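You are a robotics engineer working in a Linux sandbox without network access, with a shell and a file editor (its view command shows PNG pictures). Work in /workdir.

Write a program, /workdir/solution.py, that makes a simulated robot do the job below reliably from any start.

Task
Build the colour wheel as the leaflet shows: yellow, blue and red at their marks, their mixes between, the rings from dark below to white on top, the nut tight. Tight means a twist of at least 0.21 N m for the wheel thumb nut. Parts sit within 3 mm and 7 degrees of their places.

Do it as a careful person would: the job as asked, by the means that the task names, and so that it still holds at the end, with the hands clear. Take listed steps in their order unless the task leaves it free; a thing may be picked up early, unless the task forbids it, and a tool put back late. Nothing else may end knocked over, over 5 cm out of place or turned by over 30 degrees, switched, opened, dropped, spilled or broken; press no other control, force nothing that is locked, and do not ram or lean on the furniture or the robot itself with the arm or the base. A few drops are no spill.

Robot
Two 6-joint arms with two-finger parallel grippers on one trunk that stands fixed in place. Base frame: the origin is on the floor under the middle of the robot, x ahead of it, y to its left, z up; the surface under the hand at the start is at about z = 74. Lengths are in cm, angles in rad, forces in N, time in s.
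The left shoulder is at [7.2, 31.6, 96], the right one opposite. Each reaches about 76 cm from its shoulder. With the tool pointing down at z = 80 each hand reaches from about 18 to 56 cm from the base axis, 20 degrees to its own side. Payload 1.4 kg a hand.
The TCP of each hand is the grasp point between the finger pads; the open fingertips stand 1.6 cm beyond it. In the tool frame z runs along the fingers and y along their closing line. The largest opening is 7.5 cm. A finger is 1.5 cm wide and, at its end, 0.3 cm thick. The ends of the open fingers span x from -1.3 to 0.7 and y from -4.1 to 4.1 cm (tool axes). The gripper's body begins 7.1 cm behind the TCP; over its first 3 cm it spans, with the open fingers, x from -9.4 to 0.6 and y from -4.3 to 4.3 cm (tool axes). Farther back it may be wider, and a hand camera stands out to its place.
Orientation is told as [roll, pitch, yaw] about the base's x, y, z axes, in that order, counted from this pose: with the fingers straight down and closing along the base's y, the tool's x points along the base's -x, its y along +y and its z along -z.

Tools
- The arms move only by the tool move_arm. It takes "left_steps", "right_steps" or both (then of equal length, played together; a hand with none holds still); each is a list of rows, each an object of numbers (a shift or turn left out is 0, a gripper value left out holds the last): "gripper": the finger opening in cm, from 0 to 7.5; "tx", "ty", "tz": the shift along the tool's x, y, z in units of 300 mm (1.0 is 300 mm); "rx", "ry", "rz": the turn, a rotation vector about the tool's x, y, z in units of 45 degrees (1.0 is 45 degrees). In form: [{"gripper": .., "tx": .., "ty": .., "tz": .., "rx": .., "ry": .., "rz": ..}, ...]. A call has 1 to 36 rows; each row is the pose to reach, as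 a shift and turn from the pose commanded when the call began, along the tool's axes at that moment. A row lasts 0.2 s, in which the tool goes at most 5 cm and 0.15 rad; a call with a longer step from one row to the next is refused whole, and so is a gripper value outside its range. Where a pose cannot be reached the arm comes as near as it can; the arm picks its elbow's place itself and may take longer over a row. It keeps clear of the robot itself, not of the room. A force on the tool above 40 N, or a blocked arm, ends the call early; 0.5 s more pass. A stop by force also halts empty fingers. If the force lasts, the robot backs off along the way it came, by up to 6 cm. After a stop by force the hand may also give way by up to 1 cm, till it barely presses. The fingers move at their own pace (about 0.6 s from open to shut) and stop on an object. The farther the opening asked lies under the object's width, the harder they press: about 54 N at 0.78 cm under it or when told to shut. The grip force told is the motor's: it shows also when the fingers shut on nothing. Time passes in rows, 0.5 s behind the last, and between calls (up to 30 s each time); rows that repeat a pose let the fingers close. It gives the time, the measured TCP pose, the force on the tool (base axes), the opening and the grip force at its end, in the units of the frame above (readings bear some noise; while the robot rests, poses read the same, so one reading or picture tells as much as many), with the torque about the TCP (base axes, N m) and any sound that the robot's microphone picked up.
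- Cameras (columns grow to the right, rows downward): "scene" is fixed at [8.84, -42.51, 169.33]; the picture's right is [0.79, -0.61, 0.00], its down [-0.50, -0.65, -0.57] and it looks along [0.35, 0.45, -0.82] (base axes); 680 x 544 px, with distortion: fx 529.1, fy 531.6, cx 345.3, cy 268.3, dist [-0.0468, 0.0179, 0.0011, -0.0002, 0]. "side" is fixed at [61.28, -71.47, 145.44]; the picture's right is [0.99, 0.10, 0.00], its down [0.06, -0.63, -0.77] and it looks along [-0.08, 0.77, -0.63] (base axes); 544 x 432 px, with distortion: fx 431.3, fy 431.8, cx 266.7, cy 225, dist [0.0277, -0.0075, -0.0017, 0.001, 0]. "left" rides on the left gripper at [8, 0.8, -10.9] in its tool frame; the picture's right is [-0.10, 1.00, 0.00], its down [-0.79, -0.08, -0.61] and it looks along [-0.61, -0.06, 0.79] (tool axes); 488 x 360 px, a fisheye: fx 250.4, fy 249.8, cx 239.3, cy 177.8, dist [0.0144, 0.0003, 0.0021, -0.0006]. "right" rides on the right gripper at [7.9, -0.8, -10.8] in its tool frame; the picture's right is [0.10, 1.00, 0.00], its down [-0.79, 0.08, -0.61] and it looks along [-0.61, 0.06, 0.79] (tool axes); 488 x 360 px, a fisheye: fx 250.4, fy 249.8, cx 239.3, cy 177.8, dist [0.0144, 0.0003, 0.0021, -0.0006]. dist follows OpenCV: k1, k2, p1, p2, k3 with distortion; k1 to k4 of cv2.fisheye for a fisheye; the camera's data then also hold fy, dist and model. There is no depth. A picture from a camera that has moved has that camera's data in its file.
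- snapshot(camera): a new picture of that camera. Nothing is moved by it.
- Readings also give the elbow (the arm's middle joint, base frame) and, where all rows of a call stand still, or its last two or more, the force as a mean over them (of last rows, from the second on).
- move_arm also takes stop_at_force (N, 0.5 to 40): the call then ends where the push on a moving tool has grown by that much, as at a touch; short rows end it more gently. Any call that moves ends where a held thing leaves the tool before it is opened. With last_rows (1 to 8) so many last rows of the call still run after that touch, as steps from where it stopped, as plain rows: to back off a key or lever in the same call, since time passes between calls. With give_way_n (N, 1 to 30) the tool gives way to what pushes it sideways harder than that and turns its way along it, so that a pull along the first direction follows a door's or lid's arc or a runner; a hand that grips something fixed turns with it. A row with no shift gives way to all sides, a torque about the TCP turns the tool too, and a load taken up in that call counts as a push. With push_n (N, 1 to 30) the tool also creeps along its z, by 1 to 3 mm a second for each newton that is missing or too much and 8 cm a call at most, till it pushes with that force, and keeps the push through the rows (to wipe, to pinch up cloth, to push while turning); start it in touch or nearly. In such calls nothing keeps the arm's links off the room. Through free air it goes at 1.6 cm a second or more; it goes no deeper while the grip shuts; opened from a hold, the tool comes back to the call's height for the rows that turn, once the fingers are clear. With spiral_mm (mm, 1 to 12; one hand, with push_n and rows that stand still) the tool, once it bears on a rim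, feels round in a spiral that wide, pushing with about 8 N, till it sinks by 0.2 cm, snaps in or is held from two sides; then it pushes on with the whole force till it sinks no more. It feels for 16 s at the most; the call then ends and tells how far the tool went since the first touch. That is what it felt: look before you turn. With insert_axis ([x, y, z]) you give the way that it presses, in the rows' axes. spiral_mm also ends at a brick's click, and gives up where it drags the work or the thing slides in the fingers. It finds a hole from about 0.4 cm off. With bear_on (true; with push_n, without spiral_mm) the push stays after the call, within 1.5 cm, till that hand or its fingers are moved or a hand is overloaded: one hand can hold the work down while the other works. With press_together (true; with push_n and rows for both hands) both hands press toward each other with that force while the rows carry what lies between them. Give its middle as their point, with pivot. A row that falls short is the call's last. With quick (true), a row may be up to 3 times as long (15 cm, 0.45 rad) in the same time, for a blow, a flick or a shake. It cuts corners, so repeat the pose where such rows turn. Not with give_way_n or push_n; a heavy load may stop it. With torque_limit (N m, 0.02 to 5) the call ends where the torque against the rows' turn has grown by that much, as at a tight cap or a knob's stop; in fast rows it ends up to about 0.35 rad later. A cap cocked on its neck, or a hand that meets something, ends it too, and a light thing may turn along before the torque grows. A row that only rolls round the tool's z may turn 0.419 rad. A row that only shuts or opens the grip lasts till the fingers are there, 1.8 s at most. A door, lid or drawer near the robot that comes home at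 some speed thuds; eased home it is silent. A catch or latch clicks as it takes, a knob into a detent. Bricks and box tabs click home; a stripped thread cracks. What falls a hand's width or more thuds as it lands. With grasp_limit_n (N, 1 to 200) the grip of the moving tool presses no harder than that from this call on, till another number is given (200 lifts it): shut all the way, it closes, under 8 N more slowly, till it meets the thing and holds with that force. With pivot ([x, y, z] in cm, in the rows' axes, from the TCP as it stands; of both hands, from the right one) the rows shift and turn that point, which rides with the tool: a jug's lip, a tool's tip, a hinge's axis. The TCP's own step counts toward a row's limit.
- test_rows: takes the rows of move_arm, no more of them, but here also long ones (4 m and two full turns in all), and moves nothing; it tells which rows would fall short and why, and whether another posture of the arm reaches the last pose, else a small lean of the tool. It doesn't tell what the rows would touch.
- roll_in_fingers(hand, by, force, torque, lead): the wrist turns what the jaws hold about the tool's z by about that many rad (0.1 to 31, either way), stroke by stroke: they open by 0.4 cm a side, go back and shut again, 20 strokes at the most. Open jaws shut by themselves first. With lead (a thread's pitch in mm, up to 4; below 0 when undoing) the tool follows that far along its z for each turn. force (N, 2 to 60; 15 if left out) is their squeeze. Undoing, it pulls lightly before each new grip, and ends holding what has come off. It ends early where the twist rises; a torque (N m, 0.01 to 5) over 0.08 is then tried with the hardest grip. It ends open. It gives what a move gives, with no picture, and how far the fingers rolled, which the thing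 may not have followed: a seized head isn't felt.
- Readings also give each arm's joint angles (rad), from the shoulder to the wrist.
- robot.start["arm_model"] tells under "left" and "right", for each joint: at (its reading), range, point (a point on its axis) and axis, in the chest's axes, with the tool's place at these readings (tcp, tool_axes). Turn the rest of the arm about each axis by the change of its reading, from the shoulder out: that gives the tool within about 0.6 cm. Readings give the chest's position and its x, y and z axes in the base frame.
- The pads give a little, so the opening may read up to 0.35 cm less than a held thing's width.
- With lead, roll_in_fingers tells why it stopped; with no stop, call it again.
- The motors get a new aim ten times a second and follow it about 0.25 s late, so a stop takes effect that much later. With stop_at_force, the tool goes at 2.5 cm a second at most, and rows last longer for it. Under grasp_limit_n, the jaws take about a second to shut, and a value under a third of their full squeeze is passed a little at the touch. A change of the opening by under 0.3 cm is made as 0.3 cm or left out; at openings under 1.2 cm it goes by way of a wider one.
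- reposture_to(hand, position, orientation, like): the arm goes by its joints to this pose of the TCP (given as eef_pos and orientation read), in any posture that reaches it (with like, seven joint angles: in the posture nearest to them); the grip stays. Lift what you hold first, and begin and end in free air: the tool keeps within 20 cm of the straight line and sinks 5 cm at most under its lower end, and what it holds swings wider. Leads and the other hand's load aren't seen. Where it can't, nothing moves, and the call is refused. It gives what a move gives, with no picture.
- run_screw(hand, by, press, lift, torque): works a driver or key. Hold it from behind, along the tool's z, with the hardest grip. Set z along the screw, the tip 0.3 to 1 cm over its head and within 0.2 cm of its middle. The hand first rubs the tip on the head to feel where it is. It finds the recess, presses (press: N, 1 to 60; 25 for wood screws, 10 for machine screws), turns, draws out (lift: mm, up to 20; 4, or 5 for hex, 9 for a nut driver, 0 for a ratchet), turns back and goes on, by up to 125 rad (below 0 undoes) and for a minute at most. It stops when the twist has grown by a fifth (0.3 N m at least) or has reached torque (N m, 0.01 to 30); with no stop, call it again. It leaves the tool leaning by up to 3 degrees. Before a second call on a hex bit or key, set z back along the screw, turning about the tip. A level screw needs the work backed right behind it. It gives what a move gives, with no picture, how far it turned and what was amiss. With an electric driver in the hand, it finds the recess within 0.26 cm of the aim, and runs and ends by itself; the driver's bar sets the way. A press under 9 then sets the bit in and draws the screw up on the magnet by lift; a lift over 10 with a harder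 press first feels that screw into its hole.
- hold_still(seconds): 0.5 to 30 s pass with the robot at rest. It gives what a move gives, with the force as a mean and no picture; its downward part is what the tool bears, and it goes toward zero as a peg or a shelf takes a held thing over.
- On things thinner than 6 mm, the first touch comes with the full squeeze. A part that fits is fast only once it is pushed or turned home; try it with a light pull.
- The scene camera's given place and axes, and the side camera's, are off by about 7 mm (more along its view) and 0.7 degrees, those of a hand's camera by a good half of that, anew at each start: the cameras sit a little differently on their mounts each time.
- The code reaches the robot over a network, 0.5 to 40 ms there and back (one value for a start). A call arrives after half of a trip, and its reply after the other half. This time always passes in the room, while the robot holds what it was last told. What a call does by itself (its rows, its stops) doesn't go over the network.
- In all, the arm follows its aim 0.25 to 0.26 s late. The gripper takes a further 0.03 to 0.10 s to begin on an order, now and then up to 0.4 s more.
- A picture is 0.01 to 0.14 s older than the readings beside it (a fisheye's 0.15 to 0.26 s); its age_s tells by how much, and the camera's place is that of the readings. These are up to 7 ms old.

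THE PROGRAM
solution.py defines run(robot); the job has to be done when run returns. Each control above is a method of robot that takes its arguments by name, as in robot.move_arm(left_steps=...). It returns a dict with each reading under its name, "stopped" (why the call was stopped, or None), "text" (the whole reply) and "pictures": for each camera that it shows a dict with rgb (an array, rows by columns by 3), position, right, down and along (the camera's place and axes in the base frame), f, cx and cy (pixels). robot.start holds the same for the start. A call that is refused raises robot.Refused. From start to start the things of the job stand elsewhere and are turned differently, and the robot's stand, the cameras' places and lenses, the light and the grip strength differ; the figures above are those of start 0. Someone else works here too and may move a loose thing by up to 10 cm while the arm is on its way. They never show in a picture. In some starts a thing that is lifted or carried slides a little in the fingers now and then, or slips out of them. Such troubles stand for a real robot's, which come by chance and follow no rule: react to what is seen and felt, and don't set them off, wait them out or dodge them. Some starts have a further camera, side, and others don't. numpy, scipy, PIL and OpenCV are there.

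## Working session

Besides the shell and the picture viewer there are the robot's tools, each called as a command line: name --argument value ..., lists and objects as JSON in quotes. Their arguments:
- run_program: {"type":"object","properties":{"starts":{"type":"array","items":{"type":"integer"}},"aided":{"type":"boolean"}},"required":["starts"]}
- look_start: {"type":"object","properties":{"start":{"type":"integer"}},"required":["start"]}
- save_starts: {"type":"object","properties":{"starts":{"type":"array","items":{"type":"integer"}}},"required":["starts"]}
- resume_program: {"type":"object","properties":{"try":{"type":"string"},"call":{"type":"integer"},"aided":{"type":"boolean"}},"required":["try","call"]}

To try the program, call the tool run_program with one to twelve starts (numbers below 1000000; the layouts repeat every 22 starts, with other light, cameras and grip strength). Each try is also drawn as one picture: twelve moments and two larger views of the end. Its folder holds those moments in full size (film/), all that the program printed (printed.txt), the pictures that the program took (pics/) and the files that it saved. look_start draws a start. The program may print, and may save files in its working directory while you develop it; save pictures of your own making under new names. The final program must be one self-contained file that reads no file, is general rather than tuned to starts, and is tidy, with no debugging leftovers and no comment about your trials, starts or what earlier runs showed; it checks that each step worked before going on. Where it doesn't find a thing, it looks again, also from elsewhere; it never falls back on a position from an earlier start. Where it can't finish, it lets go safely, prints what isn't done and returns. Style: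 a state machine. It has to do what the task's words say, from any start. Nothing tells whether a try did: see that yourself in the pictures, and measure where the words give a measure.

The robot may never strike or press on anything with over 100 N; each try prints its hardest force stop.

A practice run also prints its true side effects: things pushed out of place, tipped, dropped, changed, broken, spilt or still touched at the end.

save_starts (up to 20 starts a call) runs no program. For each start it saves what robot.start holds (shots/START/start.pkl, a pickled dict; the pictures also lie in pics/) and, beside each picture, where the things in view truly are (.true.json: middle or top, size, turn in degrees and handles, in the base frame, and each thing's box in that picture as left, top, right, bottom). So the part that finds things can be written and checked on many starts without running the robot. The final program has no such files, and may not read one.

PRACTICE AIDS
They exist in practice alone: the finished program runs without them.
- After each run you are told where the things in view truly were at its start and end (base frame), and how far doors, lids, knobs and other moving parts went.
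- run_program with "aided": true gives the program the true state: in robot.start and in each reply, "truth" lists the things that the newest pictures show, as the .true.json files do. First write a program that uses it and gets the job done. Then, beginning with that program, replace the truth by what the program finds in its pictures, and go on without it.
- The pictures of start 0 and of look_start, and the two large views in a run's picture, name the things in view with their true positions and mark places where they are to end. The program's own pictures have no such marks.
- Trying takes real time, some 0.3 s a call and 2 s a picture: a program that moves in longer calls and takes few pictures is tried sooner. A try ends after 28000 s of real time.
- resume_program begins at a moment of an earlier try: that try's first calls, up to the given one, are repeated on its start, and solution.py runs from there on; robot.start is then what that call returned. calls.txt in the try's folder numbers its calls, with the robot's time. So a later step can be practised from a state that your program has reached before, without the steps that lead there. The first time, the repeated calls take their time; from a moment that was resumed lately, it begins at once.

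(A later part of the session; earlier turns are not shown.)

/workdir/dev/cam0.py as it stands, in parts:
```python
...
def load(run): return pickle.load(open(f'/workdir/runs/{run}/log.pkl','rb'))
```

```bash
cd /workdir; cat src/p5_plan.py
```

```text
# ---------------------------------------------------------------------------- room to move, and grasps

def grid(xs, ys, zs):
    return np.array([[x, y, z] for x in xs for y in ys for z in zs], float)


FINGER_SKIN = np.array([[x, y, z] for z, thick in ((1.62, 0.2), (1, 0.3), (0.3, 0.4), (-0.5, 0.5), (-1.5, 0.7),
                                                   (-2.7, 1.2), (-4, 1.7), (-5.5, 2.4))
                        for x in np.linspace(0.85 * z - 1.8, 0.87, round(4 - 0.7 * z)) for y in (0.05, thick)])
HAND_BULK = np.r_[grid(np.linspace(-9.4, 0.95, 8), np.linspace(-6, 6, 9), [-6.5]),
                  grid([-9.4, 0.95], np.linspace(-5, 5, 7), [-8.3, -10.1]),
                  extrude(circle(3.3, 12), -13, -17) + [-4.4, 0, 0],
                  grid(np.linspace(0, 7, 6), [0], [-11.2]),
                  grid([7.3, 10.2], [-2.3, -0.8, 0.8, 2.3], [-11.8]), grid([8.7], [-2.3, -0.8, 0.8, 2.3], [-10.3])]


def finger_skin(opening):
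    return np.r_[finger_points(FINGER_SKIN, 1, opening), finger_points(FINGER_SKIN, -1, opening)]


class Relief:
    """How high things stand on the table, once with a narrow and once with a wide berth round them."""
    STEP, CORNER = 0.2, np.array([10.0, -85.0])

    def __init__(self, board, wheel, parts):
        self.narrow = np.full((400, 850), TABLE_Z, np.float32)
        self.add(apply(board, extrude(oblong(0, *BOARD_HALF), 0, 0)))
        self.add(apply(board, extrude(oblong(BOARD_HALF[0] + 12, 7.5, 27), 0, 35)))       # the leaflet on its stand
        self.add(extrude(oblong(0, 17, 45), 0, 91))                                       # the robot's own stand
        self.add(apply(wheel, extrude(circle(DISC_RADIUS, 24), 0, 0)))
        self.add(apply(wheel, extrude(circle(0.6, 8), 0, POST_HEIGHT)))
        for index in range(12):
            self.add(apply(wheel @ turn(UP * index * 30 * DEG), extrude(oblong(PEG_RADIUS, 0.8, 0.4), 0, PEG_HEIGHT)))
        for part in parts:
            self.add(apply(wheel @ part.seat if part.fitted else part.T, part.corners))
        self.wide = cv2.dilate(self.narrow, cv2.getStructuringElement(cv2.MORPH_ELLIPSE, (13, 13)))

    def cells(self, points):
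        return ((points[..., :2] - self.CORNER) / self.STEP).round().astype(np.int32)

    def add(self, points):
        mask = np.zeros(self.narrow.shape, np.uint8)
        cv2.fillConvexPoly(mask, cv2.convexHull(np.ascontiguousarray(self.cells(points)[:, ::-1])), 1)
        np.maximum(self.narrow, points[:, 2].max(), out=self.narrow, where=mask > 0)

    def height(self, points, wide=False):
        cells = np.clip(self.cells(points), 0, np.array(self.narrow.shape) - 1)
        return (self.wide if wide else self.narrow)[cells[..., 0], cells[..., 1]]

    def headroom(self, T, points, wide=False):
        points = apply(T, points)
        return (points[:, 2] - self.height(points, wide)).min()


def route(arm, relief, goal, points):
    """The lowest way to a pose, up, across and down, on which these points of the hand clear everything."""
    start, end = arm.T, arm.solve(goal)[0]
    for z in min(start[2, 3], goal[2, 3]) + np.array([0, 2.5, 5, 8, 12, 17, 23]):
        a, b = (arm.solve(raised(T, z - T[2, 3]))[0] if z > T[2, 3] + 0.5 else q
                for T, q in ((start, arm.q), (goal, end)))
        if all(relief.headroom(arm.pose_at(q), points, wide=True) > 1.3
               for q in np.linspace(a, b, 3 * len(arm.leg(a, b)))):
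            break
    stops = [arm.q, a, b, end]
    return [q for a, b in zip(stops, stops[1:]) if a is not b for q in arm.leg(a, b)]


def facing(arm, target, spot, lean, roll=0.0):
    """The tool's pose in which the target lies at a spot given in tool axes."""
    R = tool_axes(heading(target - arm.shoulder), lean * DEG, roll * DEG)
    return pose(R, target - R @ spot)


def viewpoints(arm, relief, target, distances=(12, 17, 24, 34)):
    """Poses from which the hand camera sees a place, the nearest and steepest first."""
    for distance in distances:
        for lean in (5, 15, 25, 35, 45, -10):
            T = facing(arm, target, [4.5 - distance / 8, 0, distance], lean)
            if arm.solve(T)[1] > 1 and relief.headroom(T, np.r_[finger_skin(7.5), HAND_BULK], wide=True) > 1.5:
                yield T


def sighting_poses(arm, relief, target, count):
    """Widely differing poses from which the hand camera sees the wheel, in the order of a short tour."""
    found = []
    for _ in range(600):
        aside, lean, roll, *spot = RANDOM.uniform([-1.3, 0, -1.7, -3, -6, 13], [1.3, 0.8, 1.7, 8, 6, 21])
        R = tool_axes(heading(target - arm.shoulder) + aside, lean, roll - aside)
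        T = pose(R, target - R @ spot)
        q, room = arm.solve(T)
        if room > 1.5 and relief.headroom(T, np.r_[finger_skin(7.5), HAND_BULK], wide=True) > 3.5:
            found.append((q * [3, 2, 1, 1, 1, 0.5], T))
    chosen, tour = found[:1], []
    while len(chosen) < min(count, len(found)):
        chosen.append(max(found, key=lambda entry: min(norm(entry[0] - q) for q, _ in chosen)))
    while chosen:
        last = tour[-1] if tour else facing(arm, target, [0, 0, 0], 20)
        tour.append(chosen.pop(np.argmin([norm((T - last)[:3, :3]) for _, T in chosen]))[1])
    return tour


Grasp = namedtuple('Grasp', 'T width final cost')       # T: the tool in the part's axes; final: good for the seat
Plan = namedtuple('Plan', 'cost arm grasp opening stop')    # stop: where the part is set down on its way, if it is


def pinch(part, direction, lean, along=0.0, gap=0.4):
    """The tool in a part's axes: facing along direction, leaning, its lowest corner gap above the part's foot."""
    R = tool_axes(direction, lean)
    lowest = (FINGER_TIP @ R.T)[:, 2].min()
    middle = R @ [0, 0, 0.8]
    place = rot(UP * direction) @ [along, 0, 0] - middle * [1, 1, 0] + UP * (gap - part.height / 2 - lowest)
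    return pose(R, place)


def grasps(part):
    """Ways to hold a part. A block is fitted held by its inner and outer face, the nut with the fingers upright."""
    found = []
    for degrees in range(-15, 56, 5):
        lean, cost = degrees * DEG, ((degrees - 10) / 25) ** 2 + 0.6 * max(0, degrees - 40)
        if part.round:
            found += [Grasp(pinch(part, k * 15 * DEG, lean, gap=0.3), part.width, part.name != 'nut' or not degrees,
                            cost) for k in range(24)]
            continue
        across = 2 * abs(part.corners[:, 1]).mean()
        for side in (1, -1):
            for along, gap in ((0, 0.4), (0.5, 0.4), (-0.5, 0.4), (0, 0.75)):
                extra = cost + 2 * abs(along) + 3 * (gap - 0.4)
                found.append(Grasp(pinch(part, side * 90 * DEG, lean, along, gap), part.width, True, extra))
                found.append(Grasp(pinch(part, (side - 1) * 90 * DEG, lean, along, gap),
                                   across + 2 * WEDGE * (side * along + 0.9), False, extra + 1))
    return found


def strain(arm, T, rise=3.5):
    """A cost for working at a pose and above it: small in the middle of the arm's range, infinite outside."""
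    q, room = arm.solve(T)
    if room > 0:
        room = min(room, arm.solve(raised(T, rise))[1])
    return 1.5 / (room + 0.1) + 0.15 * (q[4] - math.pi / 2) ** 2 + 0.05 * q[5] ** 2 if room > 0 else math.inf


def free_opening(relief, T, width, spares=(1.8, 1.3, 0.9)):
    """The opening with which the hand can stand round a part without touching anything else, if there is one."""
    if relief.headroom(T, HAND_BULK, wide=True) > 0.4:
        for spare in spares:
            opening = min(7.5, width + spare)
            if min(relief.headroom(T, finger_skin(gap)) for gap in (opening + 0.4, width + 0.2)) > 0.1:
                return opening
    return None


def seating(arm, relief, wheel, part, hold, width):
    """The cost of bringing a part to its seat with the tool at hold, and the part's pose on the wheel when let go."""
    if not part.round:
        T = wheel @ part.seat @ hold
        cost = strain(arm, T)
        return (cost if cost < math.inf and free_opening(relief, T, width, (0.6,)) else math.inf), part.seat
    seats = [turn(UP * k * 15 * DEG) @ part.seat for k in range(24)]
    rise = POST_HEIGHT + 2.5 - part.seat[2, 3]
    costs = [strain(arm, wheel @ seat @ hold, rise) for seat in seats]
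    for index in np.argsort(costs)[:4]:
        for fall in np.arange(0, 3.7 if costs[index] < math.inf else 0, 0.4):
            seat = raised(seats[index], fall)
            if relief.headroom(wheel @ seat @ hold, HAND_BULK, wide=True) > 0.5:
                return costs[index] + 0.15 * fall, seat
    return math.inf, part.seat


def picks(options, relief, T, count):
    """The cheapest of some (cost, arm, grasp) with which a part lying at T can be reached."""
    ranked = sorted(((cost + strain(arm, T @ grasp.T), arm, grasp) for cost, arm, grasp in options), key=lambda o: o[0])
    found = []
    for cost, arm, grasp in ranked:
        opening = cost < math.inf and len(found) < count and free_opening(relief, T @ grasp.T, grasp.width)
        if opening:
            found.append(Plan(cost + max(0.0, grasp.width + 1.8 - opening), arm, grasp, opening, None))
    return sorted(found, key=lambda plan: plan.cost)


def clear_places(relief, part):
    """Places on the table or the board with nothing near, where the part could be set down."""
    around = np.c_[np.r_[circle(1.5, 6), circle(3.5, 12), circle(5.5, 20)], np.zeros(38)]
    for place in grid(np.arange(25, 56, 3), np.arange(-36, 49, 4), [0]):
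        floor = relief.height(place + around, wide=True)
        if floor.max() < BOARD_Z + 0.1 and np.ptp(floor) < 0.1 and np.ptp(relief.height(place + around[:18])) < 0.1:
            yield place + UP * (floor.max() + part.height / 2)


def make_plan(arms, relief, wheel, part, shunned):
    """How to get a part to its seat: in one go, or by way of a place where it is taken anew. None: out of reach."""
    options, finals, known = [], [], {}
    for arm in arms:
        for grasp in grasps(part):
            cost = grasp.cost + 3 * sum(norm((part.T @ grasp.T - T)[:3, :3]) < 0.5 for T in shunned)
            options.append((cost, arm, grasp))
            key = (arm.hand, round(grasp.T[2, 2], 4) + (grasp.T[2, 0] > 0) if part.round else len(options))
            if grasp.final and key not in known:
                known[key] = seating(arm, relief, wheel, part, grasp.T, grasp.width)[0]
            if grasp.final and known[key] < math.inf:
                finals.append((cost + known[key], arm, grasp))
    plans = picks(finals, relief, part.T, 4)
    if plans and plans[0].cost < 6:
        return plans[0]
    finals = sorted(finals, key=lambda option: option[0])[:48 if part.round else 8]
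    for first in picks(options, relief, part.T, 5)[::2] if finals else []:
        shoulder, places = first.arm.shoulder, []
        for place in clear_places(relief, part):
            yaw = heading(part.T[:3, 0]) + heading(place - shoulder) - heading(part.T[:3, 3] - shoulder)
            cost = strain(first.arm, upright(place, yaw) @ first.grasp.T) + norm(place - part.T[:3, 3]) / 30
            places.append((cost + abs(finals[0][1].distance(place) - 42) / 6, place, yaw))
        for _, place, yaw in sorted(places, key=lambda entry: entry[0])[:12:2]:
            for stop in (upright(place, yaw + k * 30 * DEG) for k in range(1 if part.round else 12)):
                cost = first.cost + strain(first.arm, stop @ first.grasp.T) + 2
                if cost < math.inf and free_opening(relief, stop @ first.grasp.T, first.grasp.width):
                    plans += [first._replace(cost=cost + second.cost, stop=stop)
                              for second in picks(finals, relief, stop, 1)]
    return min(plans, key=lambda plan: plan.cost, default=None)


def plan_drag(arm, relief, part):
    """Closed fingertips on a part's near end, in the part's axes, and the way to draw it nearer; or None."""
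    middle, shoulder = part.T[:3, 3], arm.shoulder
    bearing = heading(middle - shoulder)
    inward = unit(part.T[:3, :3].T @ (shoulder - middle) * [1, 1, 0])
    spot = apply(part.T, inward * 1.0 + UP * part.height / 2)
    outline = apply(part.T, part.body.edges['point'])
    ways = []
    for aside in np.linspace(-60, 60, 9) * DEG:
        for length in range(2, 11):
            way = rot(UP * (bearing + aside)) @ EX * -length
            if relief.height(outline + way, wide=length > 2).max() > BOARD_Z + 0.1:
                break
            ways.append((length * math.cos(aside) - abs(aside), way))
    points = np.r_[finger_skin(0), HAND_BULK]
    for _, way in sorted(ways, key=lambda entry: -entry[0])[:20]:
        found = []
        for lean in range(30, 71, 5):
            for roll in (0, 90, -90, 105, -105):
                R = tool_axes(bearing, lean * DEG, roll * DEG)
                T = pose(R, spot - R @ [0.22 if roll else 0.87, 0, 1.62])
                if min(relief.headroom(shift(way * share) @ T, points, wide=True) for share in (0, 0.5, 1)) > 0.5:
                    found.append((3 * strain(arm, T) + strain(arm, shift(way) @ T) + lean / 20, T))
        cost, T = min(found, key=lambda entry: entry[0], default=(math.inf, None))
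        if cost < math.inf:
            return inv(part.T) @ T, way
    return None
```

```bash
cd /workdir; cat src/p6_job.py
```

```text
# ---------------------------------------------------------------------------- the job

WORK_DISTANCE = 38.5    # how far before the shoulders the wheel has to stand for all of it to be in reach
NUT_PITCH = 0.1


class Job:
    """The state machine: each state is a method that returns the next state."""

    def __init__(self, robot):
        self.robot = robot
        self.arms = [Arm(robot, hand) for hand in SIDE]
        self.parts = [Part(name) for name in LEAFLET_ORDER]
        self.bare_wheel = wheel_shape()
        self.wheel = self.home = self.board = self.scene = None
        self.arm = self.part = self.plan = self.hold = None
        self.shunned, self.drags = [], 0

    def run(self, state):
        while state is not None:
            try:
                state = state()
            except Interrupted:
                state = self.recover

    # What is known, and how to get about in it.

    def relief(self, without=None):
        return Relief(self.board, self.wheel,
                      [part for part in self.parts if part is not without and (part.fitted or part.T is not None)])

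    def built(self):
        return sum((part.body.moved(part.seat) for part in self.parts if part.fitted), self.bare_wheel)

    def park(self):
        if self.arm is not None:
            self.travel(self.arm, self.arm.rest, 7.5)
            self.arm = None

    def travel(self, arm, goal, opening=None):
        """Moves one arm, and what it holds, through free air; the other arm makes room first."""
        if arm is not self.arm:
            self.park()
        self.arm = arm
        points = np.r_[finger_skin(arm.opening), finger_skin(opening or 0), HAND_BULK]
        if self.hold is not None:
            points = np.r_[points, apply(inv(self.hold), self.part.body.edges['point'])]
        arm.travel(route(arm, self.relief(None if self.hold is None else self.part), goal, points), opening)

    def sight_wheel(self, view, doubt):
        """The wheel's pose as this picture has it, or None."""
        fit = track_wheel(view, self.built(), self.wheel, doubt)
        if fit.support < 0.4:
            return None
        self.wheel = level(fit.T, DISC_Z)
        return fit.T

    def sight_part(self, view, part, doubt, starts=(np.eye(4),)):
        """Updates where a loose part lies; False if the picture doesn't show it there."""
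        fit = track_part(view, part, part.T, doubt, starts)
        if fit.support < 0.55:
            return False
        part.T = fit.T
        floor = floor_under(apply(fit.T, part.corners), self.board)
        if tilt_of(fit.T) < 8 * DEG and abs(fit.T[2, 3] - part.height / 2 - floor.max()) < 0.5:
            part.T = level(fit.T, fit.T[2, 3])
        return True

    def sight_held(self, view):
        """Updates how the part sits in the fingers; False if the picture doesn't show it there."""
        camera, view.T = view.T, self.arm.mount
        for doubt in ([0.2, 0.08, 0.2, 1 * DEG, 4 * DEG, 1 * DEG], [0.7, 0.15, 0.7, 4 * DEG, 15 * DEG, 4 * DEG]):
            fit = track_part(view, self.part, inv(self.hold), np.array(doubt), rounds=(0.3, 0.2, 0.15))
            if fit.support > 0.65:
                break
        view.cover(apply(fit.T, self.part.corners), 4)
        view.T = camera
        if fit.support > 0.45:
            self.hold = inv(fit.T)
        return fit.support > 0.45

    def let_go(self, spare, rise):
        """Eases off, opens the fingers by spare and lifts the hand."""
        arm = self.arm
        arm.follow([arm.q])
        self.part.T, self.hold = arm.T @ inv(self.hold), None
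        arm.grip(arm.opening + spare)
        arm.slide(raised(arm.T, rise))

    # States.

    def begin(self):
        """Takes both arms out of the fixed camera's way."""
        for arm in self.arms:
            arm.resync()
            arm.travel(arm.leg(arm.q, arm.solve(arm.rest)[0]), 7.5)
        return self.survey

    def survey(self):
        """Finds the wheel, the board and the loose parts in the fixed camera's picture."""
        self.park()
        view = View(self.robot.snapshot(camera='scene')['pictures']['scene'])
        if self.scene is None:
            fit = find_wheel(view, self.bare_wheel)
            white = white_of(view, fit.T)
            view.balance(white)
            fit = refine(view, self.bare_wheel, fit.T, spread(1, 1, 0.8, 5), level(fit.T, DISC_Z))
            self.wheel = level(fit.T, DISC_Z)
            view.T = self.wheel @ inv(fit.T) @ view.T
            self.board, self.scene = find_board(view).T, (view.T, white)
        view.T = self.scene[0]
        view.balance(self.scene[1])
        loose = [part for part in self.parts if not part.fitted]
        found = find_parts(view, loose, self.board, self.wheel)
        for part in loose:
            if part.name in found and (part.T is None or norm((found[part.name][1] - part.T)[:3, 3]) > 1.5):
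                part.T = found[part.name][1]
        return self.calibrate if self.home is None else self.choose

    def calibrate(self):
        """Learns each arm's errors from pictures of the wheel."""
        for arm in self.arms:
            sightings, mounted = [], False
            for goal in sighting_poses(arm, self.relief(), self.wheel[:3, 3], 11):
                self.travel(arm, goal)
                mounted = mounted or arm.find_fingers()
                view = arm.look()
                fit = track_wheel(view, self.bare_wheel, self.wheel, 1.2 if len(sightings) < 3 else 0.5)
                if fit.support > 0.45 and mounted:
                    arm.white = white_of(view, fit.T) if arm.white is None else arm.white
                    sightings.append((arm.q, self.wheel @ inv(fit.T) @ arm.T))
                    arm.calibrate(sightings)
        self.home = self.wheel
        return self.draw_wheel

    def move_wheel(self, place, width, height):
        """Grips the post, or the rings on it, and slides the wheel to a place."""
        way, middle = (place - self.wheel[:3, 3]) * [1, 1, 0], self.wheel[:3, 3] + UP * height
        arm = min(self.arms, key=lambda arm: arm.distance(middle))
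        grip = facing(arm, middle, [-0.3, 0, 0.4], 40)
        self.travel(arm, raised(grip, 6), 7.5)
        seen = self.sight_wheel(arm.look(), 0.5)
        if seen is None:
            return False
        grip = facing(arm, apply(seen, UP * height), [-0.3, 0, 0.4], 40)
        arm.slide(grip)
        arm.grip(0)
        goal, force = shift(way) @ grip, unit(way) * 7 + 3 * UP
        for _ in range(4 if abs(arm.opening - width) < 0.5 else 0):
            arm.slide(goal, force=force, rest=1)
            miss = offset(goal, arm.T)[:3] * [1, 1, 0]
            if norm(miss) < 1.0:
                break
            force = force + 2.5 * miss
        arm.follow([arm.q] * 3)
        self.wheel = shift(offset(arm.T, grip)[:3] * [1, 1, 0]) @ self.wheel
        arm.grip(7.5)
        arm.slide(raised(arm.T, 8))
        return self.sight_wheel(arm.look(), 1.0) is not None

    def draw_wheel(self):
        """Slides the wheel near enough for all of its pegs to be in reach."""
        x = np.mean([arm.shoulder[0] for arm in self.arms]) + WORK_DISTANCE
        self.move_wheel(np.array([x, self.wheel[1, 3], 0]), 0.95, 4.0)
        return self.choose

    def choose(self):
        """Takes up the leaflet's next step."""
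        part = next((part for part in self.parts if not part.fitted), None)
        if part is not self.part:
            self.part, self.shunned, self.drags = part, [], 0
        return self.return_wheel if part is None else self.survey if part.T is None else self.inspect

    def inspect(self):
        """Looks at the part and its neighbours from close by."""
        part, relief = self.part, self.relief()
        place = part.T[:3, 3]
        arm = min(self.arms, key=lambda arm: arm.distance(place) - 5 * (arm is self.arm))
        self.travel(arm, next(viewpoints(arm, relief, place)), 7.5)
        view = arm.look()
        for other in self.parts:
            if not other.fitted and other.T is not None and other is not part and norm(other.T[:3, 3] - place) < 10:
                self.sight_part(view, other, spread(0.7, 0.5, 10, 20), ways_of_lying(other))
        if not self.sight_part(view, part, spread(0.8, 0.5, 10, 22), ways_of_lying(part)):
            part.T = None
            return self.survey
        return self.decide

    def decide(self):
        """Plans the part's way to its seat; one that lies too far off is first drawn nearer."""
        self.plan = make_plan(self.arms, self.relief(self.part), self.wheel, self.part, self.shunned)
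        if (self.plan is None or self.plan.grasp.cost > 5) and self.drags < 4:
            return self.drag
        return self.pick if self.plan else self.finish

    def drag(self):
        """Draws the part toward the robot under the closed fingertips."""
        part = self.part
        self.drags += 1
        arm = min(self.arms, key=lambda arm: arm.distance(part.T[:3, 3]))
        stroke = plan_drag(arm, self.relief(part), part)
        if stroke is None:
            return self.decide
        touch, way = stroke
        self.travel(arm, raised(part.T @ touch, 3), 0)
        before = part.T
        if not self.sight_part(arm.look(), part, spread(0.5, 0.4, 5, 8)):
            return self.inspect
        touch = shift((part.T - before)[:3, 3]) @ before @ touch
        arm.slide(touch)
        arm.follow([arm.q] * 2, force=-4 * UP)
        arm.slide(shift(way) @ touch, pace=0.6, force=-4 * UP + unit(way) * 2)
        part.T = shift(offset(arm.T, touch)[:3] * [1, 1, 0]) @ part.T
        arm.slide(raised(arm.T, 4))
        return self.inspect

    def pick(self):
        """Comes down on the part, correcting by sight, and lifts it."""
        part, (_, arm, grasp, opening, stop) = self.part, self.plan
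        self.travel(arm, raised(part.T @ grasp.T, 3), opening)
        if not self.sight_part(arm.look(), part, spread(0.4, 0.4, 4, 5)):
            return self.inspect
        goal = part.T @ grasp.T
        arm.settle(goal, arm.senses(goal), 2.6)
        miss = offset(goal, arm.T)
        if norm(miss[:3]) > 0.35:
            arm.settle(nudge(goal, np.clip(miss, -0.6, 0.6)), arm.senses(goal), 2.6)
        slip = offset(inv(arm.T) @ part.T, inv(grasp.T)) * [1, 0, 1, 0, 1, 0]
        arm.grip(0)
        self.hold = inv(nudge(inv(grasp.T), slip))
        if abs(arm.opening - grasp.width + 0.15) > (0.45 if grasp.final else 0.8):
            self.shunned.append(arm.T)
            self.let_go(1.5, 4)
            return self.inspect
        arm.slide(raised(arm.T, 3))
        if not self.sight_held(arm.look()):
            self.hold = grasp.T
        if stop is not None:
            return self.set_down
        return self.fit_nut if part.name == 'nut' else self.fit_ring if part.round else self.fit_block

    def set_down(self):
        """Puts the part down where it can be taken anew."""
        arm, stop = self.arm, self.plan.stop
        self.travel(arm, raised(stop, 2.5) @ self.hold)
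        self.sight_held(arm.look())
        arm.slide(raised(stop, -0.3) @ self.hold, pace=0.5, force=-1.5 * UP)
        self.let_go(1.5, 3)
        self.part.T = level(self.part.T, stop[2, 3])
        return self.inspect

    def sight_seat(self, seat):
        """Looks at the held part and the wheel together; gives the seat's pose, or None."""
        view = self.arm.look()
        held = self.sight_held(view)
        wheel = self.sight_wheel(view, 0.3)
        return wheel @ seat if held and wheel is not None else None

    def thread(self, seat, hover, entry):
        """Lines the held part up over its peg or post and lets it down to entry; True once it has gone in.

        The seat is given in the wheel's axes, the heights are counted from it.
        """
        arm = self.arm
        aimed = self.wheel @ raised(seat, hover) @ self.hold
        self.travel(arm, raised(aimed, 2))
        senses = arm.senses(aimed)
        for _ in range(8):
            arm.settle(aimed, senses)
            seen = self.sight_seat(seat)
            if seen is None:
                return False
            miss = offset(seen @ shift(UP * hover) @ self.hold, arm.T)
            aimed = nudge(aimed, miss)
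            if norm(miss[:3]) > 0.6 or norm(miss[3:]) > 3 * DEG:
                continue
            arm.settle(raised(aimed, entry - hover), senses)
            if self.height_over(seen) > entry + 0.12:
                arm.follow([arm.q] * 2, force=-4 * UP)
            if self.height_over(seen) < entry + 0.12:
                return seen
        return False

    def height_over(self, seat):
        return apply(inv(seat), (self.arm.T @ inv(self.hold))[:3, 3])[2]

    def fit_block(self):
        """Puts the block on its peg and presses it down."""
        arm = self.arm
        seat = self.thread(self.part.seat, 2.2, 0.85)
        if seat is False:
            return self.finish
        arm.slide(raised(arm.T, -0.2 - self.height_over(seat)), pace=0.4, force=-2 * UP)
        self.let_go(0.7, 3.5)
        return self.check

    def check(self):
        """Makes sure by sight that the part sits in its place."""
        part = self.part
        view = self.arm.look()
        wheel = self.sight_wheel(view, 0.3)
        if wheel is not None and self.sight_part(view, part, spread(0.3, 0.5, 4, 4)):
            miss = offset(inv(wheel) @ part.T, part.seat)
            part.fitted = norm(miss[:3]) < 0.3
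        return self.choose

    def fit_ring(self):
        """Lines the ring up over the post, and lets it down as far as the hand can go."""
        arm, part = self.arm, self.part
        release = seating(arm, self.relief(part), self.wheel, part, self.hold, part.width)[1]
        top = level(release, POST_HEIGHT + part.height / 2)
        seat = self.thread(top, 0.7, -0.6)
        if seat is False:
            return self.finish
        arm.slide(raised(arm.T, release[2, 3] - top[2, 3] - self.height_over(seat)), pace=0.5)
        self.let_go(1.5, 3)
        part.T = self.wheel @ part.seat
        return self.check

    def fit_nut(self):
        return self.finish

    def return_wheel(self):
        return self.finish

    def recover(self):
        return self.finish

    def finish(self):
        missing = [part.name for part in self.parts if not part.fitted]
        if missing:
            print('Not done:', ', '.join(missing))
        return None


def run(robot):
    job = Job(robot)
    job.run(job.begin)
```

View /workdir/start0/pics/000_scene.png

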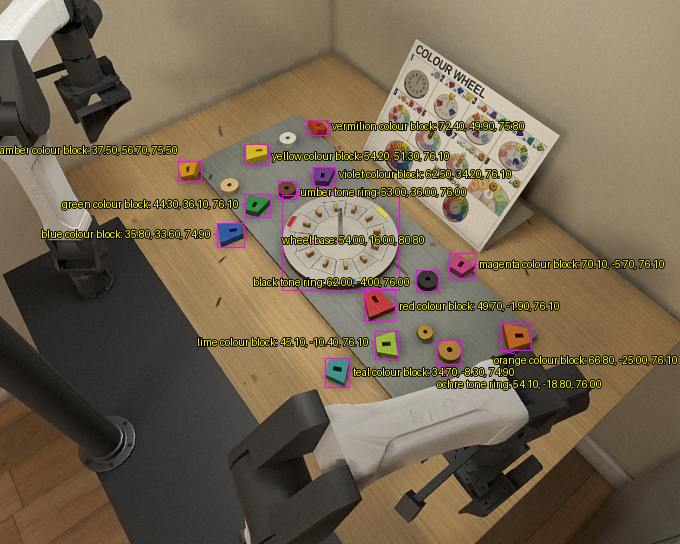

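```bash
cd /workdir; ls; ls runs; cat dev/show.py; cat dev/t15.py; cat dev/t17.py; cat dev/base.py; grep '^S ' runs/010_start1/log.txt | tail -30
```

```text
dev
mk.sh
pics
runs
shots
solution.py
src
start0
v
002_start0
003_start0
004_start0
005_start1
005_start4
005_start9
006_start0
006_start1
006_start2
006_start3
006_start4
006_start5
007_start1
008_start1
009_start1
010_start1
010_start6
# show.py run cols scale idx...   (idx: fit record numbers, or pN for a plain picture by call number)
exec(open('/workdir/dev/base.py').read())
D=pickle.load(open(f'/workdir/runs/{sys.argv[1]}/rec.pkl','rb'));ims=[];sc=float(sys.argv[3]);WS=wheel_shape()
def pic(i):
    p=dict(D['pics'][i][2]);p['rgb']=cv2.imdecode(np.frombuffer(p['rgb'],np.uint8),1);return View(p)
for a in sys.argv[4:]:
    if a[0]=='p':
        i=min(range(len(D['pics'])),key=lambda i:abs(D['pics'][i][0]-int(a[1:])));ims.append(label(cv2.resize(pic(i).rgb,None,fx=sc,fy=sc,interpolation=cv2.INTER_CUBIC),a));continue
    z=a[0]=='z';r=D['rec'][int(a.lstrip('z'))];v=pic(r['pic']);v.T=r['cam'];v.blind=np.unpackbits(r['blind'])[:v.blind.size].reshape(v.blind.shape).astype(np.float32)
    sh=sum((Part(n).body.moved(Part(n).seat) for n in r['fitted']),WS) if r['name']=='wheel' else Part(r['name']).shape
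    im=draw(v,[(sh,r['T'])],sc*(2.5 if z else 1),dim=False)
    if z: im=crop(im,v.project(r['T'][:3,3]),sc*2.5,int(180*sc))
    ims.append(label(im,f"#{a} {r['name']} {r['sup']:.2f}"))
mont(ims,int(sys.argv[2]))
exec(open('base.py').read())
import os
WS=wheel_shape()
if not os.path.exists('lay.pkl'):
  L={}
  for n in range(20):
    s=pickle.load(open(f'/workdir/shots/{n}/start.pkl','rb'));tr=truth(n);v=View(s['pictures']['scene'])
    f=find_wheel(v,WS);v.balance(white_of(v,f.T));f=refine(v,WS,f.T,spread(1,1,.8,5),upright([*f.T[:2,3],DISC_Z],heading(f.T[:3,0])))
    W=upright([*tr['wheel']['centre'][:2],DISC_Z],0);v.T=W@inv(f.T)@v.T
    b=find_board(v);P=[Part(k) for k in LEAFLET_ORDER];R=find_parts(v,P,b.T,W);D={}
    for p in P:
        T=R[p.name][1] if p.name in R else None
        if p.name in tr:
            q=tr[p.name];c=np.array(q['centre']);T=upright(c,(q['yaw']+90)*DEG)
            z=c[2]-p.height/2
            if 74.15<z<75.1:
                loc=apply(inv(b.T),c);d=np.array([np.sign(loc[0]),0,0]) if abs(abs(loc[0])-16)<abs(abs(loc[1])-43.2) else np.array([0,np.sign(loc[1]),0])
                for a in np.arange(0,35)*DEG:
                    T2=nudge(T,np.r_[0,0,0,np.cross(UP,d)*a])
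                    if apply(T2,p.corners)[:,2].min()<74.02: break
                T=T2
        elif T is not None: T=upright([*T[:2,3],BOARD_Z+p.height/2],0)
        else: T=upright([*(W[:2,3]+{'nut':(-1,-29),'sand':(-10,29),'white':(8,38)}[p.name]),BOARD_Z+p.height/2],0)
        D[p.name]=T
    L[n]=(W,b.T,D)
  pickle.dump(L,open('lay.pkl','wb'))
L=pickle.load(open('lay.pkl','rb'))
class R: start=pickle.load(open('/workdir/shots/0/start.pkl','rb'))
arms=[Arm(R,h) for h in SIDE]
for n in range(int(sys.argv[1]),20,2):
    W,B,D=L[n];B=upright([W[0,3]+1.5,W[1,3],BOARD_Z],0);P=[Part(k) for k in LEAFLET_ORDER];W=W.copy();W[0,3]=45;out=[];t=time.time()
    for p in P:p.T=D[p.name]
    gap=min(norm((apply(p.T,p.corners)-(W[:3,3]+EX*s))[:,:2],axis=1).min() for p in P for s in(0,3,6))-13
    for p in P:
        pl=make_plan(arms,Relief(B,W,[o for o in P if o is not p]),W,p,[]);d=min(norm((p.T[:3,3]-s)[:2]) for s in SHOULDER.values())
        out.append(f'[{p.name}!{d:.0f},t{tilt_of(p.T)/DEG:.0f}]' if pl is None else f"{pl.arm.hand[0]}{math.asin(-pl.grasp.T[2,0]*1)/DEG:.0f}{'' if pl.grasp.final else 'x'}{'' if pl.stop is None else '>'}");p.fitted=True
    print(n,f'y{W[1,3]:.0f} gap{gap:.1f} {time.time()-t:.0f}s',*out,flush=True)
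exec(open('base.py').read())
L=pickle.load(open('lay.pkl','rb'))
class R: start=pickle.load(open('/workdir/shots/0/start.pkl','rb'))
arms=[Arm(R,h) for h in SIDE]
for n in range(20):
    W,B,D=L[n];B=upright([W[0,3]+1.5,W[1,3],BOARD_Z],0);P=[Part(k) for k in LEAFLET_ORDER];out=[]
    for p in P:p.T=D[p.name]
    if n<3: print([len(sighting_poses(a,Relief(B,W,P),W[:3,3],11)) for a in arms],[a.solve(a.rest) for a in arms][0])
    W=W.copy();W[0,3]=45
    for p in P:
        arm=min(arms,key=lambda a:norm(SHOULDER[a.hand]-p.T[:3,3]));d=norm((p.T[:3,3]-SHOULDER[arm.hand])[:2])
        vp=next(viewpoints(arm,Relief(B,W,P),p.T[:3,3]),None)
        if vp is None: out.append('noview '+p.name)
        if d>63:
            r=plan_drag(arm,Relief(B,W,[o for o in P if o is not p]),p)
            out.append(f'{p.name[:3]}{d:.0f}:'+('NONE' if r is None else f'{r[1][:2].round()} L{tilt_of(p.T@r[0])/DEG:.0f} r{arm.solve(p.T@r[0])[0][5]/DEG:.0f} m{arm.solve(p.T@r[0])[1]:.1f}'))
        p.fitted=True
    print(n,*out)
import glob
for f in sorted(glob.glob('/workdir/src/p[0-9]*.py')): exec(compile(open(f).read(),f,'exec'))
import pickle,json,time,sys
from PIL import Image
np.set_printoptions(precision=2,suppress=True,linewidth=170)
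def readT(r,h): return pose(Rotation.from_euler('xyz',r[h+'_orientation']).as_matrix()@TOOL_DOWN,r[h+'_eef_pos'])
def loadlog(run): return pickle.load(open(f'/workdir/runs/{run}/log.pkl','rb'))
def truth(n): return {t['name'].split()[0]:t for t in json.load(open(f'/workdir/shots/{n}/pics/000_scene.true.json'))['things']}
def draw(v,items,sc=2,box=None,dim=True):
    im=cv2.resize(v.rgb,None,fx=sc,fy=sc,interpolation=cv2.INTER_CUBIC)
    if dim: im[cv2.resize(v.blind,None,fx=sc,fy=sc)>0]//=2
    for sh,T in items:
        e=sh.seen(apply(inv(T),v.eye))
        for u,k in zip(v.project(apply(T,e['point'])),e['kind']):
            cv2.circle(im,tuple(((u+.5)*sc-.5).round().astype(int).tolist()),1,[(0,255,0),(255,0,255),(0,255,255),(255,0,0),(0,0,255)][k],-1)
    return im
def mont(ims,cols,out='/workdir/v/a.png'):
    h=max(i.shape[0] for i in ims);w=max(i.shape[1] for i in ims);W=np.zeros((h*((len(ims)+cols-1)//cols),w*cols,3),np.uint8)
    for k,i in enumerate(ims): W[h*(k//cols):h*(k//cols)+i.shape[0],w*(k%cols):w*(k%cols)+i.shape[1]]=i
    Image.fromarray(W).save(out)
def crop(im,uv,sc,half=110):
    p=cv2.copyMakeBorder(im,600,600,600,600,cv2.BORDER_CONSTANT);x,y=(np.clip(uv*sc,-300,np.array(im.shape[1::-1])+300)+600).astype(int);return p[y-half:y+half,x-half:x+half].copy()
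def label(im,t): cv2.putText(im,t,(2,13),0,.45,(255,255,255),3);cv2.putText(im,t,(2,13),0,.45,(0,0,0),1);return im
S fit_block lime c303 t808 
S check lime c323 t860 
S choose lime c324 t860 
S inspect amber c324 t860 
S decide amber c327 t871 
S pick amber c327 t871 left cost0.7 lean15 finalTrue op5.7 stopNone at[35.26 31.81 75.3 ] tilt16
S fit_block amber c334 t889 
S check amber c350 t933 
S choose amber c351 t933 
S inspect vermilion c351 t933 
S decide vermilion c353 t938 
S pick vermilion c353 t938 left cost5.0 lean35 finalFalse op6.5 stop[46. 40.] at[65.98 34.57 75.88] tilt0
S inspect vermilion c361 t958 
S survey vermilion c363 t961 
S choose vermilion c365 t966 
S inspect vermilion c365 t966 
S decide vermilion c367 t974 
S drag vermilion c367 t974 
S inspect vermilion c373 t989 
S survey vermilion c375 t993 
S choose vermilion c377 t999 
S inspect vermilion c377 t999 
S decide vermilion c379 t1006 
S drag vermilion c379 t1006 
S decide vermilion c379 t1006 
S drag vermilion c379 t1006 
S decide vermilion c379 t1006 
S drag vermilion c379 t1006 
S decide vermilion c379 t1006 
S finish vermilion c379 t1006 
```

```bash
cd /workdir; grep -h REPLY runs/*/log.txt | cut -c1-400 | sort | uniq -c | sort -rn | head -20; sed -n '/^S inspect amber/,/^S inspect vermilion/p' runs/010_start1/log.txt | cut -c1-170
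```

```text
     41   REPLY move_arm None ["left joints allow a turn about the tool's z of: [0.0, -4.189]"]
     20   REPLY move_arm None ["left joints allow a turn about the tool's z of: [2.443, -1.571]"]
     11   REPLY move_arm None ["left joints allow a turn about the tool's z of: [0.349, -3.84]"]
      8   REPLY move_arm None ["left joints allow a turn about the tool's z of: [2.269, -1.92]"]
      8   REPLY move_arm None ["left joints allow a turn about the tool's z of: [0.0, -4.014]"]
      6   REPLY move_arm None ["left joints allow a turn about the tool's z of: [3.665, -0.349]"]
      5   REPLY move_arm None ["left joints allow a turn about the tool's z of: [3.665, -0.524]"]
      5   REPLY move_arm None ["left joints allow a turn about the tool's z of: [2.967, -1.047]"]
      5   REPLY move_arm None ["left joints allow a turn about the tool's z of: [0.524, -0.698]"]
      4   REPLY move_arm None ["right joints allow a turn about the tool's z of: [2.094, -2.094]"]
      4   REPLY move_arm None ["left joints allow a turn about the tool's z of: [2.094, -1.92]"]
      4   REPLY move_arm None ["left joints allow a turn about the tool's z of: [1.047, -0.698]"]
      4   REPLY move_arm None ["left joints allow a turn about the tool's z of: [1.047, -0.349]"]
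      3   REPLY move_arm None ["left joints allow a turn about the tool's z of: [2.094, -2.094]"]
      3   REPLY move_arm None ["left joints allow a turn about the tool's z of: [0.524, -0.524]"]
      3   REPLY move_arm None ["left joints allow a turn about the tool's z of: [0.175, -4.014]"]
      2   REPLY move_arm None ["right joints allow a turn about the tool's z of: [3.84, -0.349]"]
      2   REPLY move_arm None ["left joints allow a turn about the tool's z of: [3.316, -0.873]"]
      2   REPLY move_arm None ["left joints allow a turn about the tool's z of: [2.269, -2.094]"]
      2   REPLY move_arm None ["left joints allow a turn about the tool's z of: [1.047, 0.0]"]
S inspect amber c324 t860 
  c325 r n29 at [ 23.14 -50.95  99.98] miss [ 0.14  0.05 -0.02 -0.37 -0.34 -0.13] op7.48
  c326 l n13 at [37.12 32.24 85.75] miss [-0.36  0.5  -1.92 -2.22 -1.15  0.18] op7.50
   #128 sand 0.82/47 [-0.32  0.12 -0.22  0.39 -0.02  8.04]
   #129 amber 1.00/50 [-0.28  0.05 -0.15 -1.2  -2.   -5.9 ]
S decide amber c327 t871 
S pick amber c327 t871 left cost0.7 lean15 finalTrue op5.7 stopNone at[35.26 31.81 75.3 ] tilt16
  c328 l n18 at [34.7  32.2  77.23] miss [-0.12  0.04 -2.26 -2.3  -0.71 -0.23] op5.70
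   #130 amber 0.74/61 [-0.3  -0.02  0.09 -1.18 -1.78 -0.15]
  c330 l n12 at [33.97 32.02 75.57] miss [-0.52 -0.15 -0.98 -4.64  0.1  -0.05] op5.71
  c331 l n13 at [34.44 32.47 75.86] miss [-0.58  0.15 -1.29 -2.74  0.11 -0.58] op5.64
  c332 grip (0,) op3.83 52.1
  c333 l n6 at [34.79 32.21 77.36] miss [ 0.82  0.26 -1.31 -0.94 -2.8  -0.  ] op3.83
   #131 amber 0.81/39 [ 0.06 -0.02  0.07 -0.22  5.18  0.38]
S fit_block amber c334 t889 
  c335 l n22 at [48.89  9.78 81.88] miss [-0.47  0.51 -0.85 -1.53 -1.33 -0.39] op3.83
  c336 l n12 at [49.22  9.3  80.36] miss [-0.14  0.03 -0.36 -1.56 -1.72 -0.51] op3.83
   #132 amber 0.75/36 [-0.03  0.01  0.04 -0.11  0.65  0.1 ]
   #133 wheel 0.68/275 [-0.02 -0.07  0.08 -0.19 -0.17 -0.52]
   MISS [-0.02  0.14  1.76 -1.43 -0.28 -0.04]
  c338 l n13 at [49.24  9.2  80.17] miss [-0.25  0.03  0.34 -1.67 -1.57 -0.2 ] op3.83
   OVER [-0.07  0.08  1.55  0.03  0.18  0.29]
  c339 l n2 at [49.27  9.17 80.17] miss [ 0.02 -0.03  0.   -0.7  -1.24 -0.03] F [-0. -0. -4.] op3.81
   OVER [-0.07  0.02  1.57 -1.34 -0.22  0.26]
  c340 l n13 at [49.41  9.26 80.57] miss [-0.08  0.09 -0.61 -1.62 -1.73 -0.06] op3.81
   #134 amber 0.94/42 [ 0.    0.01 -0.01  0.1   1.5  -0.19]
   #135 wheel 0.68/288 [-0.02  0.03  0.02 -0.24 -0.04  0.12]
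   MISS [ 0.09 -0.05  2.04  1.41  0.08  0.46]
  c342 l n11 at [48.94  9.98 80.4 ] miss [-0.44  0.82  0.42 -0.74 -0.9  -0.15] op3.81
   OVER [ 0.26  0.79  1.87  1.21 -0.05 -0.09]
  c343 l n2 at [48.96  9.99 80.12] miss [ 0.01  0.01 -0.28 -0.81 -1.38  0.01] F [-0. -0. -4.] op3.81
   OVER [ 0.28  0.77  1.61 -0.34 -0.47 -0.08]
  c344 l n13 at [49.19  9.46 80.57] miss [-0.2   0.3  -0.76 -1.55 -1.66 -0.21] op3.81
   #136 amber 0.94/42 [-0.   -0.   -0.02  0.11  0.66 -0.1 ]
   #137 wheel 0.72/282 [ 0.03  0.04  0.02 -0.19 -0.05 -0.02]
   MISS [ 0.01  0.24  2.07  0.73  0.16 -0.09]
  c346 l n12 at [49.47  9.07 79.41] miss [-0.07  0.08 -0.7  -1.38 -1.89 -0.29] op3.81
   OVER [-0.06 -0.24  0.91 -0.04 -0.28 -0.07]
  c347 l n5 at [49.4   9.11 78.62] miss [-0.07  0.04  0.33 -0.8  -1.57 -0.01] F [-0. -0. -2.] op3.81
  c348 l n1 at [49.39  9.07 78.79] miss [-0.01 -0.03  0.17 -0.59 -0.92 -0.05] op3.81
  c349 grip (4.51,) op4.51 0.1
  c350 l n7 at [49.18  9.61 81.88] miss [-0.38  0.3  -0.51 -0.91 -1.95  0.13] op4.51
S check amber c350 t933 
   #138 wheel 0.67/306 [ 0.15  0.08  0.3  -0.39 -0.27  0.17]
   #139 amber 0.69/41 [ 0.16  0.26 -0.06 -1.56  0.54 -0.12]
S choose amber c351 t933 
S inspect vermilion c351 t933 
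```

```bash
cd /workdir; python - <<'P'
import json
d=json.load(open('shots/1/pics/000_scene.true.json'))
print({k:v for k,v in d.items() if k!='things'})
for t in d['things']: print({k:v for k,v in t.items() if k!='box'})
P
ls runs/010_start1; ls v; ls dev
```

```text
{'time_s': 0.0}
{'name': 'wheel base', 'centre': [54.0, 1.0, 80.8], 'size': [26.0, 26.0, 11.2], 'yaw': -90.0, 'tilt': 0, 'foot_top_z': [75.2, 86.4]}
{'name': 'yellow colour block', 'centre': [53.5, 29.6, 76.1], 'size': [6.0, 5.3, 1.8], 'yaw': -130.0, 'tilt': 0, 'foot_top_z': [75.2, 77.0]}
{'name': 'lime colour block', 'centre': [45.1, -30.2, 76.1], 'size': [5.3, 3.9, 1.8], 'yaw': 57.0, 'tilt': 0, 'foot_top_z': [75.2, 77.0]}
{'name': 'green colour block', 'centre': [38.3, 18.7, 75.8], 'size': [5.6, 4.6, 1.8], 'yaw': 171.0, 'tilt': 17, 'foot_top_z': [74.0, 77.6]}
{'name': 'teal colour block', 'centre': [52.9, -19.0, 76.1], 'size': [5.3, 3.9, 1.8], 'yaw': -99.0, 'tilt': 0, 'foot_top_z': [75.2, 77.0]}
{'name': 'blue colour block', 'centre': [48.6, 43.6, 76.1], 'size': [6.0, 5.3, 1.8], 'yaw': 93.0, 'tilt': 0, 'foot_top_z': [75.2, 77.0]}
{'name': 'indigo colour block', 'centre': [39.6, -44.8, 74.9], 'size': [5.3, 3.9, 1.8], 'yaw': 72.0, 'tilt': 0, 'foot_top_z': [74.0, 75.8]}
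{'name': 'violet colour block', 'centre': [66.6, 21.7, 76.1], 'size': [5.6, 4.6, 1.8], 'yaw': -47.0, 'tilt': 0, 'foot_top_z': [75.2, 77.0]}
{'name': 'magenta colour block', 'centre': [69.7, -42.9, 75.9], 'size': [5.3, 3.9, 1.8], 'yaw': -124.0, 'tilt': 18, 'foot_top_z': [74.0, 77.7]}
{'name': 'red colour block', 'centre': [38.7, -17.2, 75.8], 'size': [6.0, 5.3, 1.8], 'yaw': -164.0, 'tilt': 26, 'foot_top_z': [73.4, 78.2]}
{'name': 'vermilion colour block', 'centre': [67.5, 32.5, 76.1], 'size': [5.3, 3.9, 1.8], 'yaw': -86.0, 'tilt': 0, 'foot_top_z': [75.2, 77.0]}
{'name': 'orange colour block', 'centre': [60.7, -25.9, 76.1], 'size': [5.6, 4.6, 1.8], 'yaw': -94.0, 'tilt': 0, 'foot_top_z': [75.2, 77.0]}
{'name': 'amber colour block', 'centre': [36.9, 30.0, 75.5], 'size': [5.3, 3.9, 1.8], 'yaw': -47.0, 'tilt': 17, 'foot_top_z': [73.7, 77.2]}
{'name': 'black tone ring', 'centre': [62.0, -19.0, 76.0], 'size': [4.4, 4.4, 1.6], 'yaw': -90.0, 'tilt': 0, 'foot_top_z': [75.2, 76.8]}
{'name': 'umber tone ring', 'centre': [53.0, 21.0, 76.0], 'size': [4.4, 4.4, 1.6], 'yaw': -90.0, 'tilt': 0, 'foot_top_z': [75.2, 76.8]}
{'name': 'ochre tone ring', 'centre': [51.9, -45.3, 74.8], 'size': [4.4, 4.4, 1.6], 'yaw': 55.0, 'tilt': 0, 'foot_top_z': [74.0, 75.6]}
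calls.txt
film
film.png
log.txt
pics
printed.txt
rec.pkl
solution.py
a.png
a0.png
a1.png
b.png
leaf.png
m0.png
m1.png
m2.png
m3.png
tab.png
D.pkl
base.py
c1.py
c2.py
cal.pkl
cal2.pkl
cal3.pkl
cam0.py
col0.pkl
col0.py
col1.py
e1.py
e2.py
e3.py
e4.py
e5.py
fing.pkl
fing.py
kin0.py
lay.pkl
lib0.py
mont.py
o1
o2
shim.py
show.py
t1.py
t10.py
t11.py
t12.py
t13.py
t14.py
t14b.py
t15.py
t16.py
t17.py
t18.py
t19.py
t2.py
t20.py
t21.py
t22.py
t3.py
t4.py
t5.py
t6.py
t7.py
trk0.py
```

```bash
cd /workdir; grep -h REPLY runs/*/log.txt | grep -v "^  REPLY move_arm None \[\"[a-z]* joints allow[^\"]*\"\]$" | cut -c1-600 | head; grep -n -B6 -A3 "out of reach" runs/010_start1/log.txt | cut -c1-300; sed -n '/^S inspect vermilion c351/,$p' runs/010_start1/log.txt | cut -c1-400 | head -40
```

```text
  REPLY move_arm None ["left hand out of reach, approached as far as the arm can: row 1 (row 1: the arm can't take that pose from this posture; short by 0.0 cm and 0.052 rad)"]
175-  c142 l n11 at [52.56  5.41 80.64] miss [ 0.04  0.04  0.28  0.01 -0.13  0.1 ] op5.21
176-   OVER [ 0.05 -0.07  1.23  0.02 -0.24  0.13]
177-  c143 l n2 at [52.54  5.52 79.37] miss [-0.02  0.11 -1.27  0.28 -0.14  0.07] F [-0. -0. -4.] op5.21
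178-   OVER [ 0.07  0.05 -0.05  0.26 -0.45  0.2 ]
179-  c144 l n3 at [52.56  5.5  79.34] miss [ 0.02 -0.02  0.12 -0.04 -0.03 -0.01] F [-0. -0. -2.] op5.21
180-  c145 l n1 at [52.54  5.52 79.36] miss [-0.02  0.02  0.02  0.06  0.05  0.02] op5.21
181:  REPLY move_arm None ["left hand out of reach, approached as far as the arm can: row 1 (row 1: the arm can't take that pose from this posture; short by 0.0 cm and 0.052 rad)"]
182-  c146 grip (5.91,) op5.89 0.0
183-  c147 l n7 at [52.04  5.99 82.18] miss [-0.62  0.43 -0.8  -0.83 -1.67  0.12] op5.89
184-S check yellow c147 t398 
S inspect vermilion c351 t933 
  c352 l n16 at [61.53 33.9  86.84] miss [-0.46  0.59 -1.21 -1.88 -1.42 -0.14] op7.50
   #140 white 0.93/30 [-0.54  0.45 -0.11 -1.01 -0.    4.99]
   #141 vermilion 0.93/68 [-0.43  1.16 -0.63 -0.14 -1.59  0.35]
S decide vermilion c353 t938 
S pick vermilion c353 t938 left cost5.0 lean35 finalFalse op6.5 stop[46. 40.] at[65.98 34.57 75.88] tilt0
  c354 l n6 at [65.38 34.14 79.07] miss [-0.15 -0.4  -1.13 -2.   -1.2  -0.47] op6.50
   #142 vermilion 0.92/72 [-0.15 -0.3   0.13  0.41 -0.77 -0.07]
  c356 l n11 at [65.75 34.1  76.87] miss [ 0.38 -0.14 -0.46 -1.86 -2.28 -0.17] op6.50
  c357 l n13 at [65.06 34.22 76.92] miss [ 0.07 -0.15 -0.87 -2.01 -1.47 -0.22] op6.50
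  c358 grip (0,) op0.00 37.8
  c359 l n1 at [65.84 33.95 76.85] miss [ 0.62 -0.08 -0.04 -0.23 -1.94 -0.2 ] op0.00
  c360 grip (1.5,) op1.50 0.1
  c361 l n7 at [66.   34.19 80.13] miss [ 0.12  0.14 -0.85 -0.26 -1.77  0.08] op1.50
S inspect vermilion c361 t958 
  c362 l n6 at [62.08 33.37 86.94] miss [-0.15 -0.49 -0.58 -2.29 -2.26 -1.45] op7.47
   #143 white 0.23/5 [-0.3  -0.09 -0.14  2.15  0.8   2.02]
   #144 vermilion 0.20/13 [   1.03   -0.27    0.55    3.67   -5.96 -100.08]
S survey vermilion c363 t961 
  c364 l n20 at [22.52 52.13 97.47] miss [-0.48  1.13 -2.53 -1.68 -2.54  0.52] op7.47
   found {'vermilion': (0.95, [74.0, 34.0]), 'magenta': (0.8, [68.0, -42.0]), 'black': (0.99, [60.0, -18.0]), 'umber': (0.99, [51.0, 22.0]), 'ochre': (0.82, [50.0, -44.0]), 'sand': (0.96, [42.0, 32.0]), 'white': (0.7, [60.0, 41.0]), 'nut': (0.79, [51.0, -26.0])}
S choose vermilion c365 t966 
S inspect vermilion c365 t966 
  c366 l n22 at [67.36 33.69 84.5 ] miss [-0.28 -0.01 -1.33 -2.16 -1.02  0.28] op7.47
   #145 vermilion 0.97/75 [-0.16  0.45 -0.35 -0.86 -0.85  0.32]
S decide vermilion c367 t974 
S drag vermilion c367 t974 
  c368 l n6 at [71.93 33.87 79.27] miss [-0.09 -0.39 -1.14 -1.93 -0.65 -0.59] op0.00
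   #146 vermilion 0.60/42 [-0.02  0.03  0.15 -1.41  3.61  0.35]
  c370 l n5 at [72.3  33.88 77.21] miss [ 0.3  -0.41 -0.35 -1.88 -1.96 -0.61] op0.00
  c371 l n2 at [72.52 33.83 77.01] miss [ 0.22 -0.05 -0.2  -0.14 -0.77 -0.1 ] F [-0. -0. -4.] op0.00
  c372 l n20 at [63.13 33.68 77.59] miss [ 1.13 -0.29  0.02 -1.78 -4.48 -0.54] F [-2.   -0.06 -4.  ] op0.00
  c373 l n7 at [63.42 33.8  81.01] miss [ 0.28  0.12 -0.57 -0.19 -2.2  -0.08] op0.00
S inspect vermilion c373 t989 
  c374 l n15 at [60.2  33.65 85.33] miss [-0.34  0.03 -1.24 -1.7  -1.61 -0.51] op7.47
   #147 white 0.64/30 [ 0.06 -0.25  0.02 -0.05 -0.41  7.59]
   #148 vermilion 0.00/0 [ 0.  0.  0.  0.  0. -0.]
S survey vermilion c375 t993 
  c376 l n20 at [22.35 52.06 97.63] miss [-0.65  1.06 -2.37 -1.34 -2.38  0.97] op7.47
   found {'vermilion': (0.96, [74.0, 34.0]), 'magenta': (0.8, [68.0, -42.0]), 'black': (0.99, [60.0, -18.0]), 'umber': (0.99, [51.0, 22.0]), 'ochre': (0.79, [50.0, -44.0]), 'sand': (0.95, [42.0, 32.0]), 'white': (0.71, [60.0, 41.0]), 'nut': (0.77, [51.0, -26.0])}
```

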